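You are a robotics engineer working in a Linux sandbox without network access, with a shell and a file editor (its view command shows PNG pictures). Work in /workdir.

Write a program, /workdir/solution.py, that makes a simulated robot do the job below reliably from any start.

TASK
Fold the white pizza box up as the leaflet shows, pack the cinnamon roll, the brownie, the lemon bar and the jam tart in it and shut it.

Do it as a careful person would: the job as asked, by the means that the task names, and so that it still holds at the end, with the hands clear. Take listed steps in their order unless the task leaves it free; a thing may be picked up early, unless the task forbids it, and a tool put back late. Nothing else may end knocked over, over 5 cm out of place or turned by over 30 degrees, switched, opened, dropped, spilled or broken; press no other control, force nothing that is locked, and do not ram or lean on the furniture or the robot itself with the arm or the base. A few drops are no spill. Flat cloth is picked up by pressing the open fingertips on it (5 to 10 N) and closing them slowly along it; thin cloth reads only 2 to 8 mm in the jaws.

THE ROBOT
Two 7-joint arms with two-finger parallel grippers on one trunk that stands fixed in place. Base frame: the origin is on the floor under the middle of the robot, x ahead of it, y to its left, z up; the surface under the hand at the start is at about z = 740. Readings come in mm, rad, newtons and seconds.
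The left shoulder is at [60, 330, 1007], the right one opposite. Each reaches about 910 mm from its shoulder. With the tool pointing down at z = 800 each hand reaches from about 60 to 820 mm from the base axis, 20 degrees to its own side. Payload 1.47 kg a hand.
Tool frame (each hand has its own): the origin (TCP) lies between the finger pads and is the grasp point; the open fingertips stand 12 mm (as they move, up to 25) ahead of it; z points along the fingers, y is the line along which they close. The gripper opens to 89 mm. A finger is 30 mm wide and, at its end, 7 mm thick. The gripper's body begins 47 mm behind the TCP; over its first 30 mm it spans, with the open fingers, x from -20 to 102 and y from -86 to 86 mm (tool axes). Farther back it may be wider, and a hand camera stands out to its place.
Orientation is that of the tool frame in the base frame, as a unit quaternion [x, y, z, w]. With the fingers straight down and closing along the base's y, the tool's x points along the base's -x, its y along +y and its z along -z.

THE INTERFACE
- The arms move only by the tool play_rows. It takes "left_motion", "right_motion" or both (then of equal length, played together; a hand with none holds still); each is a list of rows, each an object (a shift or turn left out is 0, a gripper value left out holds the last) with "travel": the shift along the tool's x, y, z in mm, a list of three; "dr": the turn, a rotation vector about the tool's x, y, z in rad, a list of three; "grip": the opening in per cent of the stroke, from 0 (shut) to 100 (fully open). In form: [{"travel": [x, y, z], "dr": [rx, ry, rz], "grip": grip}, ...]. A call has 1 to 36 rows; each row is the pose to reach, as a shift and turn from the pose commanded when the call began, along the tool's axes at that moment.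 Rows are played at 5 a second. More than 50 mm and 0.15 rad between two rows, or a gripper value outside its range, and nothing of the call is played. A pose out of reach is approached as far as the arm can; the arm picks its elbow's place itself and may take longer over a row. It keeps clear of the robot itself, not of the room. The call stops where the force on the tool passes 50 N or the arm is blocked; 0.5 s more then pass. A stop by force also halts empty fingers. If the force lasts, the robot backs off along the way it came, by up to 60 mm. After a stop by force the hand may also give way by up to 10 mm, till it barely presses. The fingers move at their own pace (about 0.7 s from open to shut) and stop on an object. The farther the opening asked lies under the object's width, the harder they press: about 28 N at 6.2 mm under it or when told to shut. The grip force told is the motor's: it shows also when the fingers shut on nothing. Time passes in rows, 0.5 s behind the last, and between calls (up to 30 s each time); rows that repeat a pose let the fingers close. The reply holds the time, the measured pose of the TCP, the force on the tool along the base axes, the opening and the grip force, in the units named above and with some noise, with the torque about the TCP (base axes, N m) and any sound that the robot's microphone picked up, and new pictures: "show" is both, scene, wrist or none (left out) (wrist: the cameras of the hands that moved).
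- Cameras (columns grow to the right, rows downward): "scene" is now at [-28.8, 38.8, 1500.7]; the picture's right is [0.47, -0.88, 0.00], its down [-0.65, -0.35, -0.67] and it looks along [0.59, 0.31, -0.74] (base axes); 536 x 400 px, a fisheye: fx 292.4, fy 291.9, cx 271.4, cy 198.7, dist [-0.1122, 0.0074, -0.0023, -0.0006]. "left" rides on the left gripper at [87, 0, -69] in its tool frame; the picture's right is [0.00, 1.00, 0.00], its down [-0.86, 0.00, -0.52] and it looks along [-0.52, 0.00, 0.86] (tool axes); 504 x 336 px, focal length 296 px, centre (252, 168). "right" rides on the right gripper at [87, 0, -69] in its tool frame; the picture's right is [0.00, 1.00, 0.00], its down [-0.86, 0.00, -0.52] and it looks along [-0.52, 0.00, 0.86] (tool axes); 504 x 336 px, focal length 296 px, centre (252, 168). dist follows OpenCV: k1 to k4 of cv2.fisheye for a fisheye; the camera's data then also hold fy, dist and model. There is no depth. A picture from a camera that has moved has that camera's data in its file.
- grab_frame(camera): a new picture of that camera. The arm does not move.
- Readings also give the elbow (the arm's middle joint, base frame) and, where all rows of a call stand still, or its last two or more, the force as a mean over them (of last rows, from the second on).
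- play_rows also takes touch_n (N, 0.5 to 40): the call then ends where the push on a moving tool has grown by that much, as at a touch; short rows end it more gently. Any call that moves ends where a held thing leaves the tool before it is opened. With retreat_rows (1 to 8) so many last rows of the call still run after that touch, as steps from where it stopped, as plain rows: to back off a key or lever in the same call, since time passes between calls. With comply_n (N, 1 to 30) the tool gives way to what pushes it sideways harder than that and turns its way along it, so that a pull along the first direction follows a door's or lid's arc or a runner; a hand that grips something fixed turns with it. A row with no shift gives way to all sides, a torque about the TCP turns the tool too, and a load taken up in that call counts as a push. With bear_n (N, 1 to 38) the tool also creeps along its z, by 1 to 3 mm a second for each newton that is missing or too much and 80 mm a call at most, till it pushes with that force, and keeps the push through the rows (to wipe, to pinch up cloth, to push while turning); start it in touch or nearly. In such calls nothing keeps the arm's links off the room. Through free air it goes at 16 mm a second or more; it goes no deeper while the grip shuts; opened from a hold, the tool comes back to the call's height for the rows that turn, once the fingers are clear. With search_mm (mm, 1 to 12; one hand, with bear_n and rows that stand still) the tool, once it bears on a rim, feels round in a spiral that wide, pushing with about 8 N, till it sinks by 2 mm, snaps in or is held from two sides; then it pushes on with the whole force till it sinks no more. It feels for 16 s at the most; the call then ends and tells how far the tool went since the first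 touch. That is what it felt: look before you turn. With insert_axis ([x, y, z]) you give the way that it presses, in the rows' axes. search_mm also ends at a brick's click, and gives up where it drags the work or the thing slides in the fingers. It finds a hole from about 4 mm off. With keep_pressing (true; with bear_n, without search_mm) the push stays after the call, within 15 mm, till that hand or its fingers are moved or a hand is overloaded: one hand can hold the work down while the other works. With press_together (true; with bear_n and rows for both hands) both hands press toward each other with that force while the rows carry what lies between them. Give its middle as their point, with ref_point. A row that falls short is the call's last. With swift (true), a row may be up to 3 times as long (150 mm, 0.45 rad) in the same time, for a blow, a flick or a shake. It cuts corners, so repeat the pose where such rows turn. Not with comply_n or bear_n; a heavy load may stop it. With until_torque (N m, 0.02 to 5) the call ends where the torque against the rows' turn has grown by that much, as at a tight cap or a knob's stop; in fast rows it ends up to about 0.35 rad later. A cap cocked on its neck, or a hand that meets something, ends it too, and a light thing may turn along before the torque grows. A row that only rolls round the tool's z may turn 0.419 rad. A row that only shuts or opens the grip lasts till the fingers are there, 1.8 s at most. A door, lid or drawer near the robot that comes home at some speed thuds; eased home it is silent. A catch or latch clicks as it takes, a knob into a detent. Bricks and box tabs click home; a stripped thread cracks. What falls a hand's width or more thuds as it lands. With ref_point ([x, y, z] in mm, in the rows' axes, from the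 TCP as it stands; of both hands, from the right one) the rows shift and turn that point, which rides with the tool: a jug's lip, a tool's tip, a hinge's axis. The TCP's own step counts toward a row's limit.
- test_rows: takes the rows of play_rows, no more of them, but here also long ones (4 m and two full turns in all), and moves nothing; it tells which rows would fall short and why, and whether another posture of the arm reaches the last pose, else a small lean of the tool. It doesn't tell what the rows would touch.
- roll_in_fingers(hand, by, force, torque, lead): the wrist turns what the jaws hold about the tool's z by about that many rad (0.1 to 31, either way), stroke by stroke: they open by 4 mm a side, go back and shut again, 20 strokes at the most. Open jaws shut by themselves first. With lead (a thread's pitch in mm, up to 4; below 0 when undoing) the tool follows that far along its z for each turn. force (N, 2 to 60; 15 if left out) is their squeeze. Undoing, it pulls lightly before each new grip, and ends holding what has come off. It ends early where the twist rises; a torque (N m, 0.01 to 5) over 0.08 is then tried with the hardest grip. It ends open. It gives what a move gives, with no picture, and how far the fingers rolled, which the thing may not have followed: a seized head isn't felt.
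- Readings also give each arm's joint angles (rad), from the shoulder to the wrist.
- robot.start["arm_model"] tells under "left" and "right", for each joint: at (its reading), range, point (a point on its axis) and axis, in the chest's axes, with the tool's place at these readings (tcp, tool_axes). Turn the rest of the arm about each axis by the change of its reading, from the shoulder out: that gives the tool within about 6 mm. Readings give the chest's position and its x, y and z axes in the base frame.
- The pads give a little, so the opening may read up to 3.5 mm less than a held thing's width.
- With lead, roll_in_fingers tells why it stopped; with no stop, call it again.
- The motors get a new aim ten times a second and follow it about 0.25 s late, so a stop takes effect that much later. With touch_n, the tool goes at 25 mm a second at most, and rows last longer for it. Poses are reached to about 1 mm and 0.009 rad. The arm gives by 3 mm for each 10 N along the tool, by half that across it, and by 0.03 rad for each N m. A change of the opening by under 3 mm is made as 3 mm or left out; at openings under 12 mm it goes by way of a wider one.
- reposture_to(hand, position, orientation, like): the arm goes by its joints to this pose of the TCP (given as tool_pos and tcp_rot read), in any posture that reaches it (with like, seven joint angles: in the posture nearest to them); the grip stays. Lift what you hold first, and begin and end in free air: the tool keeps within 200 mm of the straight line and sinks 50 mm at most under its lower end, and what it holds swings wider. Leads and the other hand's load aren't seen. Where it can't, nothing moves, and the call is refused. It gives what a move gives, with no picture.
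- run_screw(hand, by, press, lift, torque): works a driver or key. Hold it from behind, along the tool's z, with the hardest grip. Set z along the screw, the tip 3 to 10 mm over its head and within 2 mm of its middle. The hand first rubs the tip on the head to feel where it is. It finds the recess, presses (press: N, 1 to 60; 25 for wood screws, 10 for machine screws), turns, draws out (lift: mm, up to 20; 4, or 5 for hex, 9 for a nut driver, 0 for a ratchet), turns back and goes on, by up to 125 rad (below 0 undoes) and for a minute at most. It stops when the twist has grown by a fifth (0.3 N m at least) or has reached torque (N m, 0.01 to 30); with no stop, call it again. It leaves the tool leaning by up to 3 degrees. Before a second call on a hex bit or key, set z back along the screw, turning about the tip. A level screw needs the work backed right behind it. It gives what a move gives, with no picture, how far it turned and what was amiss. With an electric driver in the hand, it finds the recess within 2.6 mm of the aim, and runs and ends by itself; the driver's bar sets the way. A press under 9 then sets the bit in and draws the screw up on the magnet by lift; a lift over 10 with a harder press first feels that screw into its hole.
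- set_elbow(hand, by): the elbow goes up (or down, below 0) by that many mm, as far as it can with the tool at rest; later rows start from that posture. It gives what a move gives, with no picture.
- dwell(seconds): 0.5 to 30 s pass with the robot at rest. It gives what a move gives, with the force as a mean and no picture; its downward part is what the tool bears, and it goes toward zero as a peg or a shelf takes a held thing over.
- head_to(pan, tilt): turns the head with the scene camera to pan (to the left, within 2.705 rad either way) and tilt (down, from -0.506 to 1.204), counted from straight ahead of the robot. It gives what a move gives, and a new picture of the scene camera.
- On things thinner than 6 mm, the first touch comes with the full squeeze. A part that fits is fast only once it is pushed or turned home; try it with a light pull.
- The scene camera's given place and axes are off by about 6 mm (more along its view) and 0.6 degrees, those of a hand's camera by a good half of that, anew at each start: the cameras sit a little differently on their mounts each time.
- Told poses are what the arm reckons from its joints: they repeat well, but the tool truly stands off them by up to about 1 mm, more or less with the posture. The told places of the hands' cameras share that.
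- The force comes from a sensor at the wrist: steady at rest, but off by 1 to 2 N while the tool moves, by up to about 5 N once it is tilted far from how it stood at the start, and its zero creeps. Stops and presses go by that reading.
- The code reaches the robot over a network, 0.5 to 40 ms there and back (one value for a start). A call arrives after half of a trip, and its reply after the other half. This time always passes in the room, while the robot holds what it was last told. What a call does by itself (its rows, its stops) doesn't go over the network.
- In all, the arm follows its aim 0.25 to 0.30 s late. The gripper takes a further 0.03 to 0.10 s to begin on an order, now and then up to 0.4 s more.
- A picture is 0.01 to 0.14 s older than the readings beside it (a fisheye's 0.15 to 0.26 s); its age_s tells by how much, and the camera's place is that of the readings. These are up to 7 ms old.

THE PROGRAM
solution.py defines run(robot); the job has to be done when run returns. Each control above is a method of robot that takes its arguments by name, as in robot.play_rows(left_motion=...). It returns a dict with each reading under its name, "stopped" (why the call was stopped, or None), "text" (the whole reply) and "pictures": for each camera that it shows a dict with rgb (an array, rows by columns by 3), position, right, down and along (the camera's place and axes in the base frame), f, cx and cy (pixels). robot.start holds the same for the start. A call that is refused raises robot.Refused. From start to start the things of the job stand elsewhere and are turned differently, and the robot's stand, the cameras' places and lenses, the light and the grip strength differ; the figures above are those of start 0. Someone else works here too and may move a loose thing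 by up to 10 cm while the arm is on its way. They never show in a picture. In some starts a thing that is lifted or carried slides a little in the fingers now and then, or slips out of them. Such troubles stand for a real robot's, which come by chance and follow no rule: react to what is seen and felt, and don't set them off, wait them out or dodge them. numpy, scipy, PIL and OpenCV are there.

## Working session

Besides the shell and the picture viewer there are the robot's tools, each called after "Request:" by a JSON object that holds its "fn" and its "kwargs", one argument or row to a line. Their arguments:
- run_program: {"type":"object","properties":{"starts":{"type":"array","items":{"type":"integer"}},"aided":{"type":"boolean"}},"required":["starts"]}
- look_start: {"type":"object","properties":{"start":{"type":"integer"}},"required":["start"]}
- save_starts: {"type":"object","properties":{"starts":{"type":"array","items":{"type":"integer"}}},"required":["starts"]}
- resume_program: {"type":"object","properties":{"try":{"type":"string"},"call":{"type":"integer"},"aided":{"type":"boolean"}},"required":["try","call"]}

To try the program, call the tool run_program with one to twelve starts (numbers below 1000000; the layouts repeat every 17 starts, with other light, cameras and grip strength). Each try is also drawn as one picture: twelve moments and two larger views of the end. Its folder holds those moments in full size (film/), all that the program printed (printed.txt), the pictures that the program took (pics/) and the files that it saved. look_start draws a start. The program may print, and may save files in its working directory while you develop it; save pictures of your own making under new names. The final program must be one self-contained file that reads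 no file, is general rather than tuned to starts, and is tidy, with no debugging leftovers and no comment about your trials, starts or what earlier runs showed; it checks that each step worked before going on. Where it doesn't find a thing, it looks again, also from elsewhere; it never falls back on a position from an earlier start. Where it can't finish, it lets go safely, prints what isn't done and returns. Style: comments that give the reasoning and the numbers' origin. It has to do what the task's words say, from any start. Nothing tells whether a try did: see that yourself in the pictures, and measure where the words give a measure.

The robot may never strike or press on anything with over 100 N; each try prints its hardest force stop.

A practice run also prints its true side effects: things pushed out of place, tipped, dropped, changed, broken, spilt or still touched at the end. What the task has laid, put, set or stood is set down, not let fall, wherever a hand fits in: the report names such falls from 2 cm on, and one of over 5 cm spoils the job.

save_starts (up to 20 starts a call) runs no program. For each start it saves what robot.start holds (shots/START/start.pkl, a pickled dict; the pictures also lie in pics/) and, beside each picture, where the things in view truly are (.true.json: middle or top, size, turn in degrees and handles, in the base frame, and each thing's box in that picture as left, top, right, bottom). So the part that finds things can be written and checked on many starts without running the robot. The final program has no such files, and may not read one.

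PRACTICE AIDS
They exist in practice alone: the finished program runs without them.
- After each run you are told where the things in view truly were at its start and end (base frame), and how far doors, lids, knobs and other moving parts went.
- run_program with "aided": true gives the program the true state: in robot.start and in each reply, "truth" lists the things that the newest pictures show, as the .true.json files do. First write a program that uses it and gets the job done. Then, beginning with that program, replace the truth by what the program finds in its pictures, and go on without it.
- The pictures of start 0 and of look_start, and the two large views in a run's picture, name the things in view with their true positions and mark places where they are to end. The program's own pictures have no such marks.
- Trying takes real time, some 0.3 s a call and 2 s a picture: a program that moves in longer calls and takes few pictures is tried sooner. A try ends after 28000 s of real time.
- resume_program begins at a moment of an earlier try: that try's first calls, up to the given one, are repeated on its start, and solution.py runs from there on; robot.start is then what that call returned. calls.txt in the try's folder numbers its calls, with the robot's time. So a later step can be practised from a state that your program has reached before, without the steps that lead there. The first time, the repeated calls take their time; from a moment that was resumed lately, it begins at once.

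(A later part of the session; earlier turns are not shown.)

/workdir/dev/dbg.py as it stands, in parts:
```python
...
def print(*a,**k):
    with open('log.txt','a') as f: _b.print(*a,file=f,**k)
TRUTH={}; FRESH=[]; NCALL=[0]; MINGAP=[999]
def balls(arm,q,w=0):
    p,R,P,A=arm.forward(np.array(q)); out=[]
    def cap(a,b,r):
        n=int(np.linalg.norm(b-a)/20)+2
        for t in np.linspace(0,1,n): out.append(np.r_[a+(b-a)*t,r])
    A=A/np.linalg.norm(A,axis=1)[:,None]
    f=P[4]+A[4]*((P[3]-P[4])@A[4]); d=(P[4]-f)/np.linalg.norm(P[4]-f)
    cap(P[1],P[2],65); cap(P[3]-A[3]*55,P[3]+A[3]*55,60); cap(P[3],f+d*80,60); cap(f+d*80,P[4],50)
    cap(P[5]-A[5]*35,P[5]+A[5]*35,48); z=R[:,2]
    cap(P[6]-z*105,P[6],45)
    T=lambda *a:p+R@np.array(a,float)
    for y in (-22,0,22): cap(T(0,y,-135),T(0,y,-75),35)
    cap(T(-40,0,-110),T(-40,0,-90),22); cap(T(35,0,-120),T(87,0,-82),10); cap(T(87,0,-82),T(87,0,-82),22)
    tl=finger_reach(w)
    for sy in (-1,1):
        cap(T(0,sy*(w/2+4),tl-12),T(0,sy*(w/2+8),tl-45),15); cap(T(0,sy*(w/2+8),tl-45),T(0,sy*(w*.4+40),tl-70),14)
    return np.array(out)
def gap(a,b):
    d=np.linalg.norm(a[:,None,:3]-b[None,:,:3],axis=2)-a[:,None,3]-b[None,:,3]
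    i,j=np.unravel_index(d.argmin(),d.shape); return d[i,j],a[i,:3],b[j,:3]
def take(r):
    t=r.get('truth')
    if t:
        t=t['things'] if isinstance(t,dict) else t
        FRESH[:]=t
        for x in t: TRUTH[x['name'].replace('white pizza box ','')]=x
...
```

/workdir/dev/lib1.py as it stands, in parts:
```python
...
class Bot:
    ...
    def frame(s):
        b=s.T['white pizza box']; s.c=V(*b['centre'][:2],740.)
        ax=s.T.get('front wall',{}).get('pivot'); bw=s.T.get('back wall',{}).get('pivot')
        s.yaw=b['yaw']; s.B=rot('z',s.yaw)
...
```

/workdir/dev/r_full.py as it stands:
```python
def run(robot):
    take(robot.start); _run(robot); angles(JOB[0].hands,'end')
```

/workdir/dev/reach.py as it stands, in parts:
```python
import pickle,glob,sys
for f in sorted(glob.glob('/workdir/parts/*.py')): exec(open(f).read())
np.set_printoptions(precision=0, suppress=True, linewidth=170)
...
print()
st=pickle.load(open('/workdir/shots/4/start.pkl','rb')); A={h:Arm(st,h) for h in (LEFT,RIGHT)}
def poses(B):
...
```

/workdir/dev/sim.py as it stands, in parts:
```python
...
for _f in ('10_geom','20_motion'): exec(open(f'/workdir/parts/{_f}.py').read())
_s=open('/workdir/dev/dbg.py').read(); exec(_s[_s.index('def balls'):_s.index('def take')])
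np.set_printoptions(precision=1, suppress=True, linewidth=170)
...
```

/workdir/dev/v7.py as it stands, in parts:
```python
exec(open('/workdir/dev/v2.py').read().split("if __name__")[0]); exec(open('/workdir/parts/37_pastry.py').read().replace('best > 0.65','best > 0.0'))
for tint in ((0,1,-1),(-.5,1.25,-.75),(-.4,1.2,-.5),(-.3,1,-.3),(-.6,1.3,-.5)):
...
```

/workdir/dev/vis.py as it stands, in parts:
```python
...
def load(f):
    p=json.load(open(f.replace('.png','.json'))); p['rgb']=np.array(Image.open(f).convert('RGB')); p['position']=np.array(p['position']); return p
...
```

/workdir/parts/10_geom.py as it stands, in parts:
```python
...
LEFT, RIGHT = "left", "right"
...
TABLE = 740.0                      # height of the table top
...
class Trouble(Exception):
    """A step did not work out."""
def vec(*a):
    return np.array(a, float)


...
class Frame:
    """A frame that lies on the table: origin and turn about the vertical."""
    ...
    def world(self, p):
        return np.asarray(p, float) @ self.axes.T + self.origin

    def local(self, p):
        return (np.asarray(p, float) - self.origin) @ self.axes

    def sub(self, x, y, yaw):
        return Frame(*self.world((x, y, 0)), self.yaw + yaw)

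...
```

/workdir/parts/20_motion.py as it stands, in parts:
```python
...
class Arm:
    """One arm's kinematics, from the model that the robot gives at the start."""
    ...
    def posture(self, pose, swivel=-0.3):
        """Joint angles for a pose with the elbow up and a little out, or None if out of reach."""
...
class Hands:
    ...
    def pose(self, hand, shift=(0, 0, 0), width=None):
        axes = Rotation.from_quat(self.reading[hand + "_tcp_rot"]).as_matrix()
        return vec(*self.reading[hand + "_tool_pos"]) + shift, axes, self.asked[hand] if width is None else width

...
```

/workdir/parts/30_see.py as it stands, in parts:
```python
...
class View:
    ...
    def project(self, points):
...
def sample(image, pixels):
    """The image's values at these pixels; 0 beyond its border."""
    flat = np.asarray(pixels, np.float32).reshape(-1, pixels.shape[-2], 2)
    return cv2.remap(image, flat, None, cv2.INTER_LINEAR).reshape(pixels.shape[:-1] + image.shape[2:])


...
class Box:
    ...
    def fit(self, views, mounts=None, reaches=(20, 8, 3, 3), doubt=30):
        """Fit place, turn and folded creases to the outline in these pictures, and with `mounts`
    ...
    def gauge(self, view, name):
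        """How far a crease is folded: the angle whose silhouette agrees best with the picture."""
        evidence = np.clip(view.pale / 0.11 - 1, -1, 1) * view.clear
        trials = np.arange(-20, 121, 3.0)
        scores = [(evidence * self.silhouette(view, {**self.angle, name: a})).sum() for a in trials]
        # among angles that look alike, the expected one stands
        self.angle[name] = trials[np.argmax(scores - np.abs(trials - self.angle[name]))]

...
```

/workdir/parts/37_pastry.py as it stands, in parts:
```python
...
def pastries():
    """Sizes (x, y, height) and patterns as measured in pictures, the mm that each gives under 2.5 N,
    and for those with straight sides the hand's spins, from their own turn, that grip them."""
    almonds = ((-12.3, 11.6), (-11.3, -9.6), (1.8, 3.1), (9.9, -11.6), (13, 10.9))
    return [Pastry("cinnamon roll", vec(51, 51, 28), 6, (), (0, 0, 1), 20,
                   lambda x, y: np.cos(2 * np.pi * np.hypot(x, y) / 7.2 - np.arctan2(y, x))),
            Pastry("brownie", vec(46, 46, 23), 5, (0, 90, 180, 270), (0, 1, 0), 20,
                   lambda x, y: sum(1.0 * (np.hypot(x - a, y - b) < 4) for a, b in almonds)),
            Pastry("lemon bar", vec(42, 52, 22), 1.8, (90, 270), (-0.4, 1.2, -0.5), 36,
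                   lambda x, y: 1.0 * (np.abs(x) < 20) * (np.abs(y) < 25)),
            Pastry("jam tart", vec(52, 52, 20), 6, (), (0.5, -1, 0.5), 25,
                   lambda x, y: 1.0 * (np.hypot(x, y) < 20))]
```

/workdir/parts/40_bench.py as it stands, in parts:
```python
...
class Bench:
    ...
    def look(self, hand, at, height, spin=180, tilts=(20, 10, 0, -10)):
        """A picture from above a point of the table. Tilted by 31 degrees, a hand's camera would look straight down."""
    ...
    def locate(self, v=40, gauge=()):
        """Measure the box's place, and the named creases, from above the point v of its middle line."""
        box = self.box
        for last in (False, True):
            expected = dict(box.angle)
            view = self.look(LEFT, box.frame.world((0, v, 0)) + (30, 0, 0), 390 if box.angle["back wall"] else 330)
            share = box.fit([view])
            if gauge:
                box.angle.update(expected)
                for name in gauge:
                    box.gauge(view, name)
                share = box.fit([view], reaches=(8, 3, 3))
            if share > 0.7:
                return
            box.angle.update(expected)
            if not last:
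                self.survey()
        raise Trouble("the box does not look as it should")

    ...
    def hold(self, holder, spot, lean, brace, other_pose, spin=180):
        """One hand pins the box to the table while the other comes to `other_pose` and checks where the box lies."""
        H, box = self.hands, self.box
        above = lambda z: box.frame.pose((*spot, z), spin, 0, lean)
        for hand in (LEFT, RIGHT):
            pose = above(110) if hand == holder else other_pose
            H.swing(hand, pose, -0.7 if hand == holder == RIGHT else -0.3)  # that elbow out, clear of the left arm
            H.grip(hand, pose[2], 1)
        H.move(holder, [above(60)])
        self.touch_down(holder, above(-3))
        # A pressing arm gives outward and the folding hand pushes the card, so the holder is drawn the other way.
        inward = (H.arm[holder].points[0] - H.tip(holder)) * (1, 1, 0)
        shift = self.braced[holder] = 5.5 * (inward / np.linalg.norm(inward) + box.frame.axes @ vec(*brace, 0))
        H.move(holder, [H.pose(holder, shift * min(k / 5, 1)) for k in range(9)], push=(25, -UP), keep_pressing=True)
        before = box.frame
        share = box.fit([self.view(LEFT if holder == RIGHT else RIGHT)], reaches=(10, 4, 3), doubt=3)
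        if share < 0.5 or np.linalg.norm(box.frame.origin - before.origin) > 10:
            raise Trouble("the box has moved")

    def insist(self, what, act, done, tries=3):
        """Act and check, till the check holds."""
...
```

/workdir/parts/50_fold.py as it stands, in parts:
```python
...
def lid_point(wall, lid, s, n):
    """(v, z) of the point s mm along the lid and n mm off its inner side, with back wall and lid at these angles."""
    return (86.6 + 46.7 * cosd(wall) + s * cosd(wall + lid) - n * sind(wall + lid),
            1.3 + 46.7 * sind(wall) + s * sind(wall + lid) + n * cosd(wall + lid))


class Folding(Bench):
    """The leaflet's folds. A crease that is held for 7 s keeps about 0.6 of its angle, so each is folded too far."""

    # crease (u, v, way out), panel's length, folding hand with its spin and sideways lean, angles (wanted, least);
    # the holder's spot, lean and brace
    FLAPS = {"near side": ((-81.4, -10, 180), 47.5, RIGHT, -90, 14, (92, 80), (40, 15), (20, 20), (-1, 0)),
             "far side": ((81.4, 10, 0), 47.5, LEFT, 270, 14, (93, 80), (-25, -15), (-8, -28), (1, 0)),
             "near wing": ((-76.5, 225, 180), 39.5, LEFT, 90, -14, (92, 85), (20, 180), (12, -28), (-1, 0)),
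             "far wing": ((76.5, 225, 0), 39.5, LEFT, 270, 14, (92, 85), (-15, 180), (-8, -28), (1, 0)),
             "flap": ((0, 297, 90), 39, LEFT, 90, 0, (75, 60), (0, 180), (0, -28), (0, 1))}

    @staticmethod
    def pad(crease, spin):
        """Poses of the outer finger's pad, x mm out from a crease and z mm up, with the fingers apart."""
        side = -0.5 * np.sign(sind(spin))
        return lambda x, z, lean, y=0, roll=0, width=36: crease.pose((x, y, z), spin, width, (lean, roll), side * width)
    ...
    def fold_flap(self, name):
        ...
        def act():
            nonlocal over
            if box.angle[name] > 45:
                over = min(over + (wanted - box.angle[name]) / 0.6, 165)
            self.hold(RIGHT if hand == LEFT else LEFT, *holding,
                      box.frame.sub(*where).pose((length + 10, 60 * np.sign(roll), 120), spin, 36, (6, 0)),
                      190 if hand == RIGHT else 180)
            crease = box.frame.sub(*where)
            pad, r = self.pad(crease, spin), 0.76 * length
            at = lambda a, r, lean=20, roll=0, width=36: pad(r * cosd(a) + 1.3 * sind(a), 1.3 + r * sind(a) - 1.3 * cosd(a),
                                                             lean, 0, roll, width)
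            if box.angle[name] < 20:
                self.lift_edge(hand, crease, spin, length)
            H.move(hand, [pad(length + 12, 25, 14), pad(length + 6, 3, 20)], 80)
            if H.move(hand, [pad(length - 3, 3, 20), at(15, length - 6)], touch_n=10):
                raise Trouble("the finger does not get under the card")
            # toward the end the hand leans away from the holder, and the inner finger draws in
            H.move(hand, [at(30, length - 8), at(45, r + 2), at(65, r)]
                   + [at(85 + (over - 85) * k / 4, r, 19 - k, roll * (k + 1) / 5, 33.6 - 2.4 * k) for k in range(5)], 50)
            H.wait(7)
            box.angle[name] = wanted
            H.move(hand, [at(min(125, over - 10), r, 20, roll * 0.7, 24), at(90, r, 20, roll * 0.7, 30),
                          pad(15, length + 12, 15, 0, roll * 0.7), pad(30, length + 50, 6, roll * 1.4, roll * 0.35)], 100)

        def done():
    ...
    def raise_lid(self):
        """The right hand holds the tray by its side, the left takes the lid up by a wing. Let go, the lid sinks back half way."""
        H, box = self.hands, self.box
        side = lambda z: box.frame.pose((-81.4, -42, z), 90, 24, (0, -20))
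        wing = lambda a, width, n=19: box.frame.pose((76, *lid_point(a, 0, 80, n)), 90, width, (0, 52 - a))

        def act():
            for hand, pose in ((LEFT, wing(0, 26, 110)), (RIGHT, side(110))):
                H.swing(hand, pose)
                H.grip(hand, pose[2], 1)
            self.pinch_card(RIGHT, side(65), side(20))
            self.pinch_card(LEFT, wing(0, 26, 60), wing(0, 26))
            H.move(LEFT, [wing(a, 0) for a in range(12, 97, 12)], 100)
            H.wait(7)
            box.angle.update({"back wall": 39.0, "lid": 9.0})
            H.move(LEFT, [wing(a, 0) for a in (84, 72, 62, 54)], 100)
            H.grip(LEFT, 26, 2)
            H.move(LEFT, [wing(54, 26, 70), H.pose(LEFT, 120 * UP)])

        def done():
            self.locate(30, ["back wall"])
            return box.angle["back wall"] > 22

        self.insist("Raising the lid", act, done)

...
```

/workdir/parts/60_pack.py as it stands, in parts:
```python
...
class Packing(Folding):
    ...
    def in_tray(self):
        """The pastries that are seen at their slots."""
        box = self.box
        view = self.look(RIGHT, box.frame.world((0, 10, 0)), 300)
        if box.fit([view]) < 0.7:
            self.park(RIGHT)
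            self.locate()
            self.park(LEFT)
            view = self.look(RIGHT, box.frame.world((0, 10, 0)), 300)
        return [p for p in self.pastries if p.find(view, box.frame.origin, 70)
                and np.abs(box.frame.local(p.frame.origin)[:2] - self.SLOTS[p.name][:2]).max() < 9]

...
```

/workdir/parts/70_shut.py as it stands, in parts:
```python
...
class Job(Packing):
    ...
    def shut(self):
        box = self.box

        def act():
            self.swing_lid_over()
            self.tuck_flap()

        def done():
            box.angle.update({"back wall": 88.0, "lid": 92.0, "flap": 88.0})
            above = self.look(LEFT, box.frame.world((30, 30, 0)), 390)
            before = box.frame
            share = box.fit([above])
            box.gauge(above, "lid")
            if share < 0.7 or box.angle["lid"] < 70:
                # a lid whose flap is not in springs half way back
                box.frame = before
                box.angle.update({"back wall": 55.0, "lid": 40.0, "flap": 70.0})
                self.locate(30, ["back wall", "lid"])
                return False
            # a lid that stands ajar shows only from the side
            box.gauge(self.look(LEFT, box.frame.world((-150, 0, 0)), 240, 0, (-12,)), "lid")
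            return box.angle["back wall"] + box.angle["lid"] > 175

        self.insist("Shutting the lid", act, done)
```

```bash
cd /workdir && cat > dev/gaps.py <<'EOF'
import pickle,glob,sys
for f in sorted(glob.glob('/workdir/parts/*.py')): exec(open(f).read())
src=open('/workdir/dev/dbg.py').read(); exec(src[src.index('def balls'):src.index('def take')])
np.set_printoptions(precision=0, suppress=True, linewidth=170)
st=pickle.load(open('/workdir/shots/4/start.pkl','rb')); A={h:Arm(st,h) for h in (LEFT,RIGHT)}
def G(l,r,sl=-.3,sr=-.3):
    ql,qr=A[LEFT].posture(l,sl),A[RIGHT].posture(r,sr)
    if ql is None or qr is None: return -99,0,0
    return gap(balls(A[LEFT],ql,l[2]),balls(A[RIGHT],qr,r[2]))
for xy in ((430,150),(480,145),(410,190)):
    B=Frame(*xy,TABLE,0); wing=lambda a,s=80: B.pose((76,*lid_point(a,0,s,19)),90,0,(0,52-a))
    print(xy)
    for v,lean,sr in ((-42,-20,-.3),(-42,-30,-.3),(-50,-30,-.3),(-42,-30,-.7),(-50,-36,-.7)):
        g=G(wing(96),B.pose((-81.4,v,20),90,0,(0,lean)),-.3,sr); print('  raise',v,lean,sr,round(g[0]),B.local(g[1]),B.local(g[2]))
    pad=Folding.pad(B.sub(-76.5,225,180),90); r=30
    for sp,le in (((20,180),(12,-28)),((15,165),(5,-32)),((20,162),(5,-32))):
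        print('  wing',sp,le,[round(G(p,B.pose((*sp,0),180,0,le),-.3,-.7)[0]) for p in (pad(45,1,6),pad(0,31,19,0,-3,34),pad(-26,17,15,0,-14,24))])
EOF
python3 dev/gaps.py; grep "act:\|lift_edge" runs/058_start16/calls.log | awk '{print $3,$5}' | sed 's/t=//' | awk '$2<25{printf "%s:%s ",$1,$2}'; grep "^---" runs/058_start16/log.txt | tr '\n' ' '
```

```text
(430, 150)
  raise -42 -20 -0.3 8 [  -2. -113.  341.] [ -81. -137.  282.]
  raise -42 -30 -0.3 38 [  -2. -113.  341.] [ -81. -182.  262.]
  raise -50 -30 -0.3 43 [  -2. -113.  341.] [ -82. -190.  262.]
  raise -42 -30 -0.7 38 [  -2. -113.  341.] [ -81. -182.  262.]
  raise -50 -36 -0.7 48 [  -2. -113.  341.] [-127. -152.  281.]
  wing (20, 180) (12, -28) [74, 59, 44]
  wing (15, 165) (5, -32) [73, 67, 53]
  wing (20, 162) (5, -32) [79, 72, 58]
(480, 145)
  raise -42 -20 -0.3 3 [  -5. -117.  337.] [ -81. -137.  282.]
  raise -42 -30 -0.3 32 [  -5. -117.  337.] [ -81. -182.  262.]
  raise -50 -30 -0.3 36 [  -5. -117.  337.] [ -81. -190.  262.]
  raise -42 -30 -0.7 32 [  -5. -117.  337.] [ -82. -182.  262.]
  raise -50 -36 -0.7 45 [  -5. -117.  337.] [-129. -154.  280.]
  wing (20, 180) (12, -28) [-99, -99, -99]
  wing (15, 165) (5, -32) [73, 67, 52]
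  wing (20, 162) (5, -32) [79, 72, 58]
(410, 190)
  raise -42 -20 -0.3 10 [  -2. -112.  342.] [ -82. -137.  282.]
  raise -42 -30 -0.3 40 [  -2. -112.  342.] [ -81. -182.  262.]
  raise -50 -30 -0.3 44 [  -2. -112.  342.] [ -81. -190.  262.]
  raise -42 -30 -0.7 40 [  -2. -112.  342.] [ -81. -182.  262.]
  raise -50 -36 -0.7 55 [  -2. -112.  342.] [-132. -155.  279.]
  wing (20, 180) (12, -28) [-99, 59, 44]
  wing (15, 165) (5, -32) [-99, 67, 53]
  wing (20, 162) (5, -32) [-99, 72, 58]
640:1 647:2 --- Folding the near side t=135.2 --- Folding the far side t=190.3 --- Folding the back ears t=238.4 --- Folding the front ears t=282.4 --- Creasing the front wall t=325.8 --- Locking the front wall t=366.5 --- Folding the near wing t=430.8 --- Folding the far wing t=508.2 --- Folding the flap t=564.6 --- Raising the lid t=616.8 --- carry cinnamon roll t=666.6 --- carry brownie t=700.0 --- carry lemon bar t=728.1 --- carry jam tart t=756.8 --- Shutting the lid t=785.8 
```

```bash
cd /workdir && python3 - <<'EOF'
def sub(p,a,b,n=1):
    s=open(p).read(); assert a in s,(p,a); open(p,'w').write(s.replace(a,b,n))
p='parts/50_fold.py'
sub(p,"(20, 180), (12, -28), (-1, 0))","(18, 164), (5, -32), (-1, 0))")
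sub(p,"box.frame.pose((-81.4, -42, z), 90, 24, (0, -20))","box.frame.pose((-81.4, -42, z), 90, 24, (0, -26))")
sub(p,'''            box.angle[name] = wanted
''','''            box.angle[name] = wanted
            if name.endswith("side"):  # its ears have pressed on the flat walls and stay bent outward
                box.angle.update({name.replace("side", ear): -9.0 for ear in ("front ear", "back ear")})
''')
p='parts/40_bench.py'
sub(p,"if share > 0.7:\n                return\n            box.angle","if share > 0.6:\n                return\n            box.angle")
sub(p,'''        if share < 0.5 or np.linalg.norm(box.frame.origin - before.origin) > 10:
            raise Trouble("the box has moved")''','''        # from so near, much of the outline is hidden or in shade
        if share < 0.2 or np.linalg.norm(box.frame.origin - before.origin) > 10:
            raise Trouble("the box has moved")''')
p='parts/70_shut.py'
s=open(p).read(); a=s.index('            before = box.frame'); b=s.index('        self.insist("Shutting')
s=s[:a]+'''            box.fit([above], reaches=(10, 4, 3), doubt=5)
            box.gauge(above, "lid")
            if box.angle["lid"] < 75:
                # a lid whose flap is not in springs half way back
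                box.angle.update({"back wall": 48.0, "lid": 33.0, "flap": 60.0})
                self.locate(30, ["back wall", "lid"])
                return False
            # seen from the side, a lid that is 3 degrees ajar shows white over the far side's 50 mm
            aslant = self.look(LEFT, box.frame.world((-150, 0, 0)), 240, 0, (-12,))
            white = lambda z: sample(aslant.pale, aslant.project(box.frame.world([(78, v, z) for v in range(-70, -40, 4)]))).mean() > 0.11
            return white(42) and not white(57)

'''+s[b:]
open(p,'w').write(s)
sub('parts/60_pack.py',"if box.fit([view]) < 0.7:","if box.fit([view]) < 0.6:")
sub('parts/37_pastry.py','vec(51, 51, 28), 6,','vec(51, 51, 28), 6.5,')
EOF
dev/build.sh dbg < dev/r_full.py
```

```text
(no output)
```

Request:
{"fn": "run_program", "kwargs": {
  "starts": [1,2,3,4,5,6,8,9],
  "aided": true
}}

```text
start 1: the program ran to its end; ended at 345 s after 210 calls; force stops 0; side effects: none; picture: runs/059_start1/film.png
truly, at the start (base frame, mm): white pizza box middle [413.0, 235.0, 741.0], turned 20.0 degrees; cinnamon roll middle [455.0, -134.0, 758.0], turned 86.0 degrees; white pizza box inside top [413.0, 237.0, 743.0], turned 20.0 degrees; brownie middle [545.0, -67.0, 755.0], turned 91.0 degrees; lemon bar middle [541.0, -139.0, 755.0], turned 82.0 degrees; jam tart middle [459.0, -62.0, 754.0], turned 86.0 degrees; leaflet middle [727.0, 359.0, 873.0], turned -98.0 degrees; white pizza box right back ear middle [474.0, 374.0, 741.0], turned to 0.0 degrees (shut 90.0, open 0.0); baking tin middle [500.0, -100.0, 744.0], turned 86.0 degrees; white pizza box right side middle [512.0, 271.0, 741.0], turned to 0.0 degrees (shut 90.0, open 0.0); white pizza box right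 lid wing middle [427.0, 473.0, 741.0], turned to 0.0 degrees (shut 90.0, open 0.0); white pizza box back wall middle [375.0, 338.0, 741.0], turned to -0.0 degrees (shut 90.0, open 0.0); white pizza box right front ear middle [551.0, 166.0, 741.0], turned to -0.0 degrees (shut 90.0, open 0.0); white pizza box inner wall middle [470.0, 81.0, 741.0], turned to 0.0 degrees (shut 90.0, open 0.0); white pizza box lid middle [339.0, 437.0, 741.0], turned to 0.0 degrees (shut 90.0, open 0.0); white pizza box front wall middle [451.0, 131.0, 741.0], turned to -0.0 degrees (shut 90.0, open 0.0)
truly, at the end (base frame, mm): white pizza box middle [405.0, 216.0, 742.0], turned 2.0 degrees; cinnamon roll middle [455.0, -134.0, 758.0], turned 86.0 degrees; white pizza box inside top [405.0, 218.0, 743.0], turned 2.0 degrees; brownie middle [545.0, -67.0, 755.0], turned 91.0 degrees; lemon bar middle [541.0, -139.0, 755.0], turned 82.0 degrees; jam tart middle [459.0, -62.0, 754.0], turned 86.0 degrees; white pizza box lid flap middle [393.0, 532.0, 741.0], turned to 0.0 degrees (shut 90.0, open 0.0); white pizza box left lid wing middle [301.0, 431.0, 742.0], turned to 0.0 degrees (shut 90.0, open 0.0); white pizza box lid middle [396.0, 431.0, 741.0], turned to 0.0 degrees (shut 90.0, open 0.0); white pizza box right lid wing middle [492.0, 438.0, 742.0], turned to 0.0 degrees (shut 90.0, open 0.0); white pizza box left back ear middle [341.0, 301.0, 770.0], turned to 82.0 degrees (shut 90.0, open 0.0); white pizza box back wall middle [400.0, 327.0, 741.0], turned to -0.0 degrees (shut 90.0, open 0.0); white pizza box right back ear middle [462.0, 305.0, 770.0], turned to 82.1 degrees (shut 90.0, open 0.0); airlock bell middle [420.0, -680.0, 761.0], turned -90.0 degrees; white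 pizza box left side middle [318.0, 213.0, 765.0], turned to 78.4 degrees (shut 90.0, open 0.0); baking tin middle [500.0, -100.0, 744.0], turned 86.0 degrees
truly, parts that move: white pizza box right back ear turns from 90 (shut) to 0 (open) degrees: 0 at the start, -22 to 147.1 on the way, 82.1 at the end; white pizza box right side turns from 90 (shut) to 0 (open) degrees: 0 at the start, 0 to 144.1 on the way, 77.4 at the end; white pizza box right lid wing turns from 90 (shut) to 0 (open) degrees: 0 at the start, 0 to 0 on the way, 0 at the end; white pizza box back wall turns from 90 (shut) to 0 (open) degrees: -0 at the start, -0 to -0 on the way, -0 at the end; white pizza box right front ear turns from 90 (shut) to 0 (open) degrees: -0 at the start, -22.1 to 157.7 on the way, 88.5 at the end; white pizza box inner wall turns from 90 (shut) to 0 (open) degrees: 0 at the start, 0 to 0.1 on the way, 0.1 at the end; white pizza box lid turns from 90 (shut) to 0 (open) degrees: 0 at the start, 0 to 0 on the way, 0 at the end; white pizza box front wall turns from 90 (shut) to 0 (open) degrees: -0 at the start, -0 to -0 on the way, 0 at the end

start 2: the program ran to its end; ended at 882 s after 486 calls; force stops 0; side effects: none; picture: runs/059_start2/film.png
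truly, at the start (base frame, mm): white pizza box middle [435.0, 121.0, 741.0], turned 8.0 degrees; cinnamon roll middle [687.0, -223.0, 758.0], turned -152.0 degrees; white pizza box inside top [434.0, 122.0, 743.0], turned 8.0 degrees; brownie middle [582.0, -182.0, 755.0], turned -147.0 degrees; lemon bar middle [646.0, -148.0, 755.0], turned -156.0 degrees; jam tart middle [623.0, -257.0, 754.0], turned -152.0 degrees; white pizza box front wall middle [450.0, 12.0, 741.0], turned to -0.0 degrees (shut 90.0, open 0.0); white pizza box right side middle [539.0, 135.0, 741.0], turned to 0.0 degrees (shut 90.0, open 0.0); white pizza box wall top middle [453.0, -15.0, 741.0], turned to -0.0 degrees (shut 90.0, open 0.0); white pizza box right front ear middle [554.0, 24.0, 741.0], turned to -0.0 degrees (shut 90.0, open 0.0); white pizza box left side middle [330.0, 106.0, 741.0], turned to 0.0 degrees (shut 90.0, open 0.0); white pizza box inner wall middle [457.0, -41.0, 741.0], turned to 0.0 degrees (shut 90.0, open 0.0); white pizza box left front ear middle [346.0, -5.0, 741.0], turned to -0.0 degrees (shut 90.0, open 0.0); white pizza box back wall middle [420.0, 230.0, 741.0], turned to -0.0 degrees (shut 90.0, open 0.0); white pizza box right back ear middle [524.0, 244.0, 741.0], turned to 0.0 degrees (shut 90.0, open 0.0); white pizza box left back ear middle [316.0, 215.0, 741.0], turned to 0.0 degrees (shut 90.0, open 0.0)
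truly, at the end (base frame, mm): white pizza box back wall middle [395.0, 271.0, 765.0], turned to 87.3 degrees (shut 90.0, open 0.0); white pizza box lid middle [392.0, 190.0, 788.0], turned to 93.3 degrees (shut 90.0, open 0.0); white pizza box left lid wing middle [314.0, 190.0, 769.0], turned to 89.1 degrees (shut 90.0, open 0.0)
truly, parts that move: white pizza box front wall turns from 90 (shut) to 0 (open) degrees: -0 at the start, -2.8 to 90.7 on the way, 89.4 at the end; white pizza box right side turns from 90 (shut) to 0 (open) degrees: 0 at the start, 0 to 146 on the way, 89.3 at the end; white pizza box wall top turns from 90 (shut) to 0 (open) degrees: -0 at the start, -0.1 to 97.5 on the way, 83 at the end; white pizza box right front ear turns from 90 (shut) to 0 (open) degrees: -0 at the start, -27.4 to 158.5 on the way, 89.6 at the end; white pizza box left side turns from 90 (shut) to 0 (open) degrees: 0 at the start, 0 to 152.1 on the way, 90.2 at the end; white pizza box inner wall turns from 90 (shut) to 0 (open) degrees: 0 at the start, 0 to 99.5 on the way, 96.1 at the end; white pizza box left front ear turns from 90 (shut) to 0 (open) degrees: -0 at the start, -49.5 to 158 on the way, 89.6 at the end; white pizza box back wall turns from 90 (shut) to 0 (open) degrees: -0 at the start, -1.9 to 90.5 on the way, 87.3 at the end

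start 3: the program ran to its end; ended at 962 s after 525 calls; force stops 0; side effects: none; picture: runs/059_start3/film.png
truly, at the start (base frame, mm): white pizza box middle [418.0, 75.0, 741.0], turned 12.0 degrees; cinnamon roll middle [461.0, -244.0, 758.0], turned -3.0 degrees; white pizza box inside top [418.0, 77.0, 743.0], turned 12.0 degrees; brownie middle [528.0, -334.0, 755.0], turned 2.0 degrees; lemon bar middle [456.0, -330.0, 755.0], turned -7.0 degrees; jam tart middle [533.0, -248.0, 754.0], turned -3.0 degrees; white pizza box right side middle [521.0, 97.0, 741.0], turned to 0.0 degrees (shut 90.0, open 0.0); white pizza box front wall middle [442.0, -33.0, 741.0], turned to -0.0 degrees (shut 90.0, open 0.0); white pizza box right front ear middle [545.0, -13.0, 741.0], turned to -0.0 degrees (shut 90.0, open 0.0); white pizza box wall top middle [447.0, -59.0, 741.0], turned to -0.0 degrees (shut 90.0, open 0.0); white pizza box inner wall middle [453.0, -85.0, 741.0], turned to 0.0 degrees (shut 90.0, open 0.0); white pizza box left side middle [316.0, 53.0, 741.0], turned to 0.0 degrees (shut 90.0, open 0.0); white pizza box back wall middle [395.0, 183.0, 741.0], turned to -0.0 degrees (shut 90.0, open 0.0); white pizza box left front ear middle [339.0, -57.0, 741.0], turned to -0.0 degrees (shut 90.0, open 0.0); white pizza box right back ear middle [498.0, 204.0, 741.0], turned to 0.0 degrees (shut 90.0, open 0.0); white pizza box left back ear middle [293.0, 160.0, 741.0], turned to 0.0 degrees (shut 90.0, open 0.0)
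truly, at the end (base frame, mm): baking tin middle [495.0, -289.0, 744.0], turned -3.0 degrees; white pizza box back wall middle [434.0, 258.0, 765.0], turned to 87.3 degrees (shut 90.0, open 0.0)
truly, parts that move: white pizza box right side turns from 90 (shut) to 0 (open) degrees: 0 at the start, 0 to 143.8 on the way, 89.3 at the end; white pizza box front wall turns from 90 (shut) to 0 (open) degrees: -0 at the start, -3 to 90.7 on the way, 89.4 at the end; white pizza box right front ear turns from 90 (shut) to 0 (open) degrees: -0 at the start, -21.2 to 156.7 on the way, 89.6 at the end; white pizza box wall top turns from 90 (shut) to 0 (open) degrees: -0 at the start, -0.1 to 98 on the way, 85.8 at the end; white pizza box inner wall turns from 90 (shut) to 0 (open) degrees: 0 at the start, 0 to 100 on the way, 93.3 at the end; white pizza box left side turns from 90 (shut) to 0 (open) degrees: 0 at the start, 0 to 144.7 on the way, 90.3 at the end; white pizza box back wall turns from 90 (shut) to 0 (open) degrees: -0 at the start, -1.9 to 90.5 on the way, 87.3 at the end; white pizza box left front ear turns from 90 (shut) to 0 (open) degrees: -0 at the start, -23.8 to 156.5 on the way, 89.6 at the end

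start 4: the program ran to its end; ended at 606 s after 344 calls; force stops 1, the hardest at 50 N; side effects: none; picture: runs/059_start4/film.png
truly, at the start (base frame, mm): white pizza box middle [411.0, 188.0, 741.0], turned 171.0 degrees; cinnamon roll middle [561.0, -176.0, 758.0], turned 3.0 degrees; white pizza box inside top [411.0, 186.0, 743.0], turned 171.0 degrees; brownie middle [637.0, -258.0, 755.0], turned 8.0 degrees; lemon bar middle [566.0, -262.0, 755.0], turned -1.0 degrees; jam tart middle [633.0, -172.0, 754.0], turned 3.0 degrees; baking tin middle [599.0, -217.0, 744.0], turned 3.0 degrees; white pizza box back wall middle [394.0, 79.0, 741.0], turned to -0.0 degrees (shut 90.0, open 0.0); white pizza box left side middle [515.0, 171.0, 741.0], turned to 0.0 degrees (shut 90.0, open 0.0); white pizza box left back ear middle [498.0, 63.0, 741.0], turned to 0.0 degrees (shut 90.0, open 0.0); white pizza box right side middle [307.0, 204.0, 741.0], turned to -0.0 degrees (shut 90.0, open 0.0); white pizza box right back ear middle [290.0, 96.0, 741.0], turned to 0.0 degrees (shut 90.0, open 0.0); white pizza box front wall middle [429.0, 297.0, 741.0], turned to -0.0 degrees (shut 90.0, open 0.0); white pizza box lid middle [377.0, -25.0, 741.0], turned to -0.0 degrees (shut 90.0, open 0.0); white pizza box left lid wing middle [471.0, -43.0, 741.0], turned to 0.0 degrees (shut 90.0, open 0.0); white pizza box left front ear middle [533.0, 282.0, 741.0], turned to -0.0 degrees (shut 90.0, open 0.0)
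truly, at the end (base frame, mm): white pizza box middle [439.0, 184.0, 742.0], turned -3.0 degrees; cinnamon roll middle [561.0, -176.0, 758.0], turned 3.0 degrees; white pizza box inside top [439.0, 185.0, 743.0], turned -3.0 degrees; brownie middle [637.0, -258.0, 755.0], turned 8.0 degrees; lemon bar middle [566.0, -262.0, 755.0], turned -1.0 degrees; jam tart middle [633.0, -172.0, 754.0], turned 3.0 degrees; white pizza box lid flap middle [454.0, 499.0, 742.0], turned to 0.1 degrees (shut 90.0, open 0.0); white pizza box left lid wing middle [354.0, 406.0, 742.0], turned to 0.0 degrees (shut 90.0, open 0.0); white pizza box lid middle [449.0, 399.0, 741.0], turned to 0.1 degrees (shut 90.0, open 0.0); white pizza box right lid wing middle [544.0, 397.0, 742.0], turned to 0.1 degrees (shut 90.0, open 0.0); white pizza box left back ear middle [387.0, 273.0, 765.0], turned to 81.8 degrees (shut 90.0, open 0.0); white pizza box back wall middle [444.0, 294.0, 742.0], turned to -0.1 degrees (shut 90.0, open 0.0); white pizza box right back ear middle [498.0, 270.0, 764.0], turned to 77.6 degrees (shut 90.0, open 0.0); baking tin middle [599.0, -217.0, 744.0], turned 3.0 degrees
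truly, parts that move: white pizza box back wall turns from 90 (shut) to 0 (open) degrees: -0 at the start, -1.9 to 3.9 on the way, -0.1 at the end; white pizza box left side turns from 90 (shut) to 0 (open) degrees: 0 at the start, 0 to 146.6 on the way, 89.2 at the end; white pizza box left back ear turns from 90 (shut) to 0 (open) degrees: 0 at the start, -27.9 to 146 on the way, 81.8 at the end; white pizza box right side turns from 90 (shut) to 0 (open) degrees: -0 at the start, -0 to 145.5 on the way, 91.6 at the end; white pizza box right back ear turns from 90 (shut) to 0 (open) degrees: 0 at the start, -26 to 145.4 on the way, 77.6 at the end; white pizza box front wall turns from 90 (shut) to 0 (open) degrees: -0 at the start, -1.2 to 90.6 on the way, 89.4 at the end; white pizza box lid turns from 90 (shut) to 0 (open) degrees: -0 at the start, -0 to 0.1 on the way, 0.1 at the end; white pizza box left lid wing turns from 90 (shut) to 0 (open) degrees: 0 at the start, 0 to 0.1 on the way, 0 at the end

start 5: the program ran to its end; ended at 938 s after 524 calls; force stops 0; side effects: none; picture: runs/059_start5/film.png
truly, at the start (base frame, mm): white pizza box middle [357.0, 258.0, 741.0], turned 14.0 degrees; cinnamon roll middle [459.0, -75.0, 758.0], turned -85.0 degrees; white pizza box inside top [356.0, 259.0, 743.0], turned 14.0 degrees; brownie middle [379.0, -154.0, 755.0], turned -80.0 degrees; lemon bar middle [373.0, -82.0, 755.0], turned -89.0 degrees; jam tart middle [465.0, -147.0, 754.0], turned -85.0 degrees; baking tin middle [419.0, -115.0, 744.0], turned -85.0 degrees; white pizza box front wall middle [383.0, 151.0, 741.0], turned to -0.0 degrees (shut 90.0, open 0.0); white pizza box right front ear middle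 [486.0, 174.0, 741.0], turned to -0.0 degrees (shut 90.0, open 0.0); white pizza box wall top middle [390.0, 125.0, 741.0], turned to -0.0 degrees (shut 90.0, open 0.0); white pizza box inner wall middle [396.0, 99.0, 741.0], turned to 0.0 degrees (shut 90.0, open 0.0); white pizza box right side middle [459.0, 283.0, 741.0], turned to 0.0 degrees (shut 90.0, open 0.0); white pizza box left front ear middle [282.0, 123.0, 741.0], turned to -0.0 degrees (shut 90.0, open 0.0); white pizza box left side middle [254.0, 232.0, 741.0], turned to 0.0 degrees (shut 90.0, open 0.0); white pizza box back wall middle [330.0, 365.0, 741.0], turned to -0.0 degrees (shut 90.0, open 0.0); white pizza box right back ear middle [432.0, 389.0, 741.0], turned to 0.0 degrees (shut 90.0, open 0.0)
truly, at the end (base frame, mm): baking tin middle [419.0, -115.0, 744.0], turned -85.0 degrees; white pizza box back wall middle [444.0, 232.0, 765.0], turned to 87.9 degrees (shut 90.0, open 0.0)
truly, parts that move: white pizza box front wall turns from 90 (shut) to 0 (open) degrees: -0 at the start, -2.2 to 90.6 on the way, 89.4 at the end; white pizza box right front ear turns from 90 (shut) to 0 (open) degrees: -0 at the start, -24.1 to 159.2 on the way, 89.6 at the end; white pizza box wall top turns from 90 (shut) to 0 (open) degrees: -0 at the start, -0.1 to 98 on the way, 87.9 at the end; white pizza box inner wall turns from 90 (shut) to 0 (open) degrees: 0 at the start, 0 to 100.1 on the way, 91.2 at the end; white pizza box right side turns from 90 (shut) to 0 (open) degrees: 0 at the start, 0 to 144.8 on the way, 89.2 at the end; white pizza box left front ear turns from 90 (shut) to 0 (open) degrees: -0 at the start, -27.9 to 156.8 on the way, 89.6 at the end; white pizza box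 left side turns from 90 (shut) to 0 (open) degrees: 0 at the start, 0 to 146.7 on the way, 90 at the end; white pizza box back wall turns from 90 (shut) to 0 (open) degrees: -0 at the start, -1.9 to 90.5 on the way, 87.9 at the end

start 6: the program ran to its end; ended at 593 s after 343 calls; force stops 0; side effects: none; picture: runs/059_start6/film.png
truly, at the start (base frame, mm): white pizza box middle [481.0, 61.0, 741.0], turned 5.0 degrees; cinnamon roll middle [597.0, -190.0, 758.0], turned -67.0 degrees; white pizza box inside top [481.0, 62.0, 743.0], turned 5.0 degrees; brownie middle [545.0, -290.0, 755.0], turned -62.0 degrees; lemon bar middle [517.0, -224.0, 755.0], turned -71.0 degrees; jam tart middle [624.0, -257.0, 754.0], turned -67.0 degrees; white pizza box back wall middle [471.0, 171.0, 741.0], turned to -0.0 degrees (shut 90.0, open 0.0); white pizza box left side middle [377.0, 51.0, 741.0], turned to 0.0 degrees (shut 90.0, open 0.0); white pizza box left back ear middle [367.0, 160.0, 741.0], turned to 0.0 degrees (shut 90.0, open 0.0); white pizza box right side middle [586.0, 70.0, 741.0], turned to 0.0 degrees (shut 90.0, open 0.0); white pizza box front wall middle [491.0, -49.0, 741.0], turned to -0.0 degrees (shut 90.0, open 0.0); white pizza box right back ear middle [576.0, 179.0, 741.0], turned to 0.0 degrees (shut 90.0, open 0.0); white pizza box left front ear middle [387.0, -61.0, 741.0], turned to -0.0 degrees (shut 90.0, open 0.0); white pizza box wall top middle [494.0, -76.0, 741.0], turned to -0.0 degrees (shut 90.0, open 0.0); white pizza box lid middle [462.0, 275.0, 741.0], turned to 0.0 degrees (shut 90.0, open 0.0); white pizza box right front ear middle [596.0, -42.0, 741.0], turned to -0.0 degrees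 (shut 90.0, open 0.0)
truly, at the end (base frame, mm): white pizza box middle [481.0, 139.0, 742.0], turned -6.0 degrees; cinnamon roll middle [597.0, -190.0, 758.0], turned -67.0 degrees; white pizza box inside top [481.0, 140.0, 743.0], turned -6.0 degrees; brownie middle [545.0, -290.0, 755.0], turned -62.0 degrees; lemon bar middle [517.0, -224.0, 755.0], turned -71.0 degrees; jam tart middle [624.0, -257.0, 754.0], turned -67.0 degrees; white pizza box left lid wing middle [408.0, 365.0, 742.0], turned to 1.6 degrees (shut 90.0, open 0.0); white pizza box lid flap middle [512.0, 453.0, 742.0], turned to 0.0 degrees (shut 90.0, open 0.0); white pizza box lid middle [502.0, 353.0, 741.0], turned to 0.2 degrees (shut 90.0, open 0.0); baking tin middle [571.0, -240.0, 744.0], turned -67.0 degrees; white pizza box left back ear middle [434.0, 231.0, 765.0], turned to 81.6 degrees (shut 90.0, open 0.0); white pizza box right lid wing middle [597.0, 347.0, 742.0], turned to 0.1 degrees (shut 90.0, open 0.0); white pizza box back wall middle [492.0, 248.0, 742.0], turned to -0.2 degrees (shut 90.0, open 0.0)
truly, parts that move: white pizza box back wall turns from 90 (shut) to 0 (open) degrees: -0 at the start, -1.9 to 4.3 on the way, -0.2 at the end; white pizza box left side turns from 90 (shut) to 0 (open) degrees: 0 at the start, 0 to 145.8 on the way, 89.2 at the end; white pizza box left back ear turns from 90 (shut) to 0 (open) degrees: 0 at the start, -27 to 145.7 on the way, 81.6 at the end; white pizza box right side turns from 90 (shut) to 0 (open) degrees: 0 at the start, 0 to 142.2 on the way, 91.3 at the end; white pizza box front wall turns from 90 (shut) to 0 (open) degrees: -0 at the start, -3.1 to 90.7 on the way, 89.4 at the end; white pizza box right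 back ear turns from 90 (shut) to 0 (open) degrees: 0 at the start, -17 to 145.2 on the way, 74.4 at the end; white pizza box left front ear turns from 90 (shut) to 0 (open) degrees: -0 at the start, -27.1 to 157.8 on the way, 89.6 at the end; white pizza box wall top turns from 90 (shut) to 0 (open) degrees: -0 at the start, -0.1 to 97.9 on the way, 89.1 at the end

start 8: the program ran to its end; ended at 407 s after 232 calls; force stops 0; side effects: none; picture: runs/059_start8/film.png
truly, at the start (base frame, mm): white pizza box middle [425.0, 164.0, 741.0], turned -29.0 degrees; cinnamon roll middle [427.0, -193.0, 758.0], turned 128.0 degrees; white pizza box inside top [426.0, 165.0, 743.0], turned -29.0 degrees; brownie middle [451.0, -83.0, 755.0], turned 133.0 degrees; lemon bar middle [495.0, -140.0, 755.0], turned 124.0 degrees; jam tart middle [383.0, -136.0, 754.0], turned 128.0 degrees; white pizza box right side middle [517.0, 112.0, 741.0], turned to 0.0 degrees (shut 90.0, open 0.0); baking tin middle [439.0, -138.0, 744.0], turned 128.0 degrees; white pizza box front wall middle [371.0, 67.0, 741.0], turned to -0.0 degrees (shut 90.0, open 0.0); white pizza box back wall middle [479.0, 260.0, 741.0], turned to -0.0 degrees (shut 90.0, open 0.0); white pizza box left side middle [334.0, 215.0, 741.0], turned to 0.0 degrees (shut 90.0, open 0.0); white pizza box wall top middle [358.0, 44.0, 741.0], turned to -0.0 degrees (shut 90.0, open 0.0); white pizza box right front ear middle [462.0, 14.0, 741.0], turned to -0.0 degrees (shut 90.0, open 0.0); white pizza box right back ear middle [570.0, 208.0, 741.0], turned to 0.0 degrees (shut 90.0, open 0.0); white pizza box inner wall middle [345.0, 21.0, 741.0], turned to 0.0 degrees (shut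 90.0, open 0.0); white pizza box left front ear middle [279.0, 117.0, 741.0], turned to -0.0 degrees (shut 90.0, open 0.0)
truly, at the end (base frame, mm): white pizza box middle [426.0, 197.0, 742.0], turned 0.0 degrees; cinnamon roll middle [427.0, -193.0, 758.0], turned 128.0 degrees; white pizza box inside top [426.0, 199.0, 743.0], turned 0.0 degrees; brownie middle [451.0, -83.0, 755.0], turned 133.0 degrees; lemon bar middle [495.0, -140.0, 755.0], turned 124.0 degrees; jam tart middle [383.0, -136.0, 754.0], turned 128.0 degrees; white pizza box lid flap middle [425.0, 513.0, 742.0], turned to 0.0 degrees (shut 90.0, open 0.0); white pizza box left lid wing middle [330.0, 415.0, 742.0], turned to 0.0 degrees (shut 90.0, open 0.0); white pizza box lid middle [425.0, 412.0, 742.0], turned to -0.0 degrees (shut 90.0, open 0.0); white pizza box right lid wing middle [520.0, 416.0, 742.0], turned to 0.0 degrees (shut 90.0, open 0.0); white pizza box left back ear middle [366.0, 283.0, 770.0], turned to 83.0 degrees (shut 90.0, open 0.0); white pizza box back wall middle [426.0, 307.0, 742.0], turned to 0.0 degrees (shut 90.0, open 0.0); baking tin middle [439.0, -138.0, 744.0], turned 128.0 degrees; white pizza box right back ear middle [487.0, 284.0, 770.0], turned to 83.0 degrees (shut 90.0, open 0.0); white pizza box left side middle [340.0, 196.0, 765.0], turned to 78.8 degrees (shut 90.0, open 0.0)
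truly, parts that move: white pizza box right side turns from 90 (shut) to 0 (open) degrees: 0 at the start, 0 to 143.7 on the way, 77.3 at the end; white pizza box front wall turns from 90 (shut) to 0 (open) degrees: -0 at the start, -0 to -0 on the way, 0 at the end; white pizza box back wall turns from 90 (shut) to 0 (open) degrees: -0 at the start, -0 to -0 on the way, 0 at the end; white pizza box left side turns from 90 (shut) to 0 (open) degrees: 0 at the start, 0 to 146.8 on the way, 78.8 at the end; white pizza box wall top turns from 90 (shut) to 0 (open) degrees: -0 at the start, -0.1 to -0 on the way, -0.1 at the end; white pizza box right front ear turns from 90 (shut) to 0 (open) degrees: -0 at the start, -21.3 to 157.6 on the way, 90.2 at the end; white pizza box right back ear turns from 90 (shut) to 0 (open) degrees: 0 at the start, -21.2 to 145.9 on the way, 83 at the end; white pizza box inner wall turns from 90 (shut) to 0 (open) degrees: 0 at the start, 0 to 0.1 on the way, 0.1 at the end

start 9: the program ran to its end; ended at 571 s after 341 calls; force stops 0; side effects: none; picture: runs/059_start9/film.png
truly, at the start (base frame, mm): white pizza box middle [447.0, 170.0, 741.0], turned -3.0 degrees; cinnamon roll middle [409.0, -151.0, 758.0], turned 76.0 degrees; white pizza box inside top [447.0, 171.0, 743.0], turned -3.0 degrees; brownie middle [509.0, -102.0, 755.0], turned 81.0 degrees; lemon bar middle [492.0, -172.0, 755.0], turned 72.0 degrees; jam tart middle [426.0, -81.0, 754.0], turned 76.0 degrees; white pizza box left side middle [342.0, 174.0, 741.0], turned to 0.0 degrees (shut 90.0, open 0.0); white pizza box back wall middle [452.0, 280.0, 741.0], turned to -0.0 degrees (shut 90.0, open 0.0); white pizza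 box front wall middle [442.0, 60.0, 741.0], turned to -0.0 degrees (shut 90.0, open 0.0); white pizza box right side middle [552.0, 165.0, 741.0], turned to 0.0 degrees (shut 90.0, open 0.0); white pizza box left back ear middle [347.0, 284.0, 741.0], turned to 0.0 degrees (shut 90.0, open 0.0); white pizza box wall top middle [441.0, 33.0, 741.0], turned to -0.0 degrees (shut 90.0, open 0.0); white pizza box left front ear middle [337.0, 62.0, 741.0], turned to -0.0 degrees (shut 90.0, open 0.0); baking tin middle [459.0, -127.0, 744.0], turned 76.0 degrees; white pizza box right back ear middle [556.0, 275.0, 741.0], turned to 0.0 degrees (shut 90.0, open 0.0); white pizza box inner wall middle [439.0, 6.0, 741.0], turned to 0.0 degrees (shut 90.0, open 0.0)
truly, at the end (base frame, mm): white pizza box middle [433.0, 144.0, 742.0], turned -7.0 degrees; cinnamon roll middle [409.0, -151.0, 758.0], turned 76.0 degrees; white pizza box inside top [433.0, 146.0, 743.0], turned -7.0 degrees; brownie middle [509.0, -102.0, 755.0], turned 81.0 degrees; lemon bar middle [492.0, -172.0, 755.0], turned 72.0 degrees; jam tart middle [426.0, -81.0, 754.0], turned 76.0 degrees; white pizza box lid flap middle [470.0, 458.0, 742.0], turned to 0.2 degrees (shut 90.0, open 0.0); white pizza box left lid wing middle [364.0, 372.0, 742.0], turned to 0.0 degrees (shut 90.0, open 0.0); white pizza box lid middle [458.0, 358.0, 741.0], turned to 0.1 degrees (shut 90.0, open 0.0); baking tin middle [459.0, -127.0, 744.0], turned 76.0 degrees; white pizza box right lid wing middle [553.0, 350.0, 742.0], turned to 0.1 degrees (shut 90.0, open 0.0); white pizza box left back ear middle [388.0, 236.0, 765.0], turned to 84.1 degrees (shut 90.0, open 0.0); white pizza box back wall middle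 [446.0, 254.0, 742.0], turned to -0.1 degrees (shut 90.0, open 0.0); airlock bell middle [470.0, -730.0, 761.0], turned -90.0 degrees
truly, parts that move: white pizza box left side turns from 90 (shut) to 0 (open) degrees: 0 at the start, 0 to 146.7 on the way, 89.1 at the end; white pizza box back wall turns from 90 (shut) to 0 (open) degrees: -0 at the start, -1.9 to 8.8 on the way, -0.1 at the end; white pizza box front wall turns from 90 (shut) to 0 (open) degrees: -0 at the start, -1.9 to 90.6 on the way, 89.4 at the end; white pizza box right side turns from 90 (shut) to 0 (open) degrees: 0 at the start, 0 to 142.9 on the way, 91.6 at the end; white pizza box left back ear turns from 90 (shut) to 0 (open) degrees: 0 at the start, -27.9 to 148.4 on the way, 84.1 at the end; white pizza box wall top turns from 90 (shut) to 0 (open) degrees: -0 at the start, -0 to 97.9 on the way, 86.5 at the end; white pizza box left front ear turns from 90 (shut) to 0 (open) degrees: -0 at the start, -27.9 to 155.2 on the way, 89.6 at the end; white pizza box right back ear turns from 90 (shut) to 0 (open) degrees: 0 at the start, -18.7 to 145.8 on the way, 76.6 at the end
```

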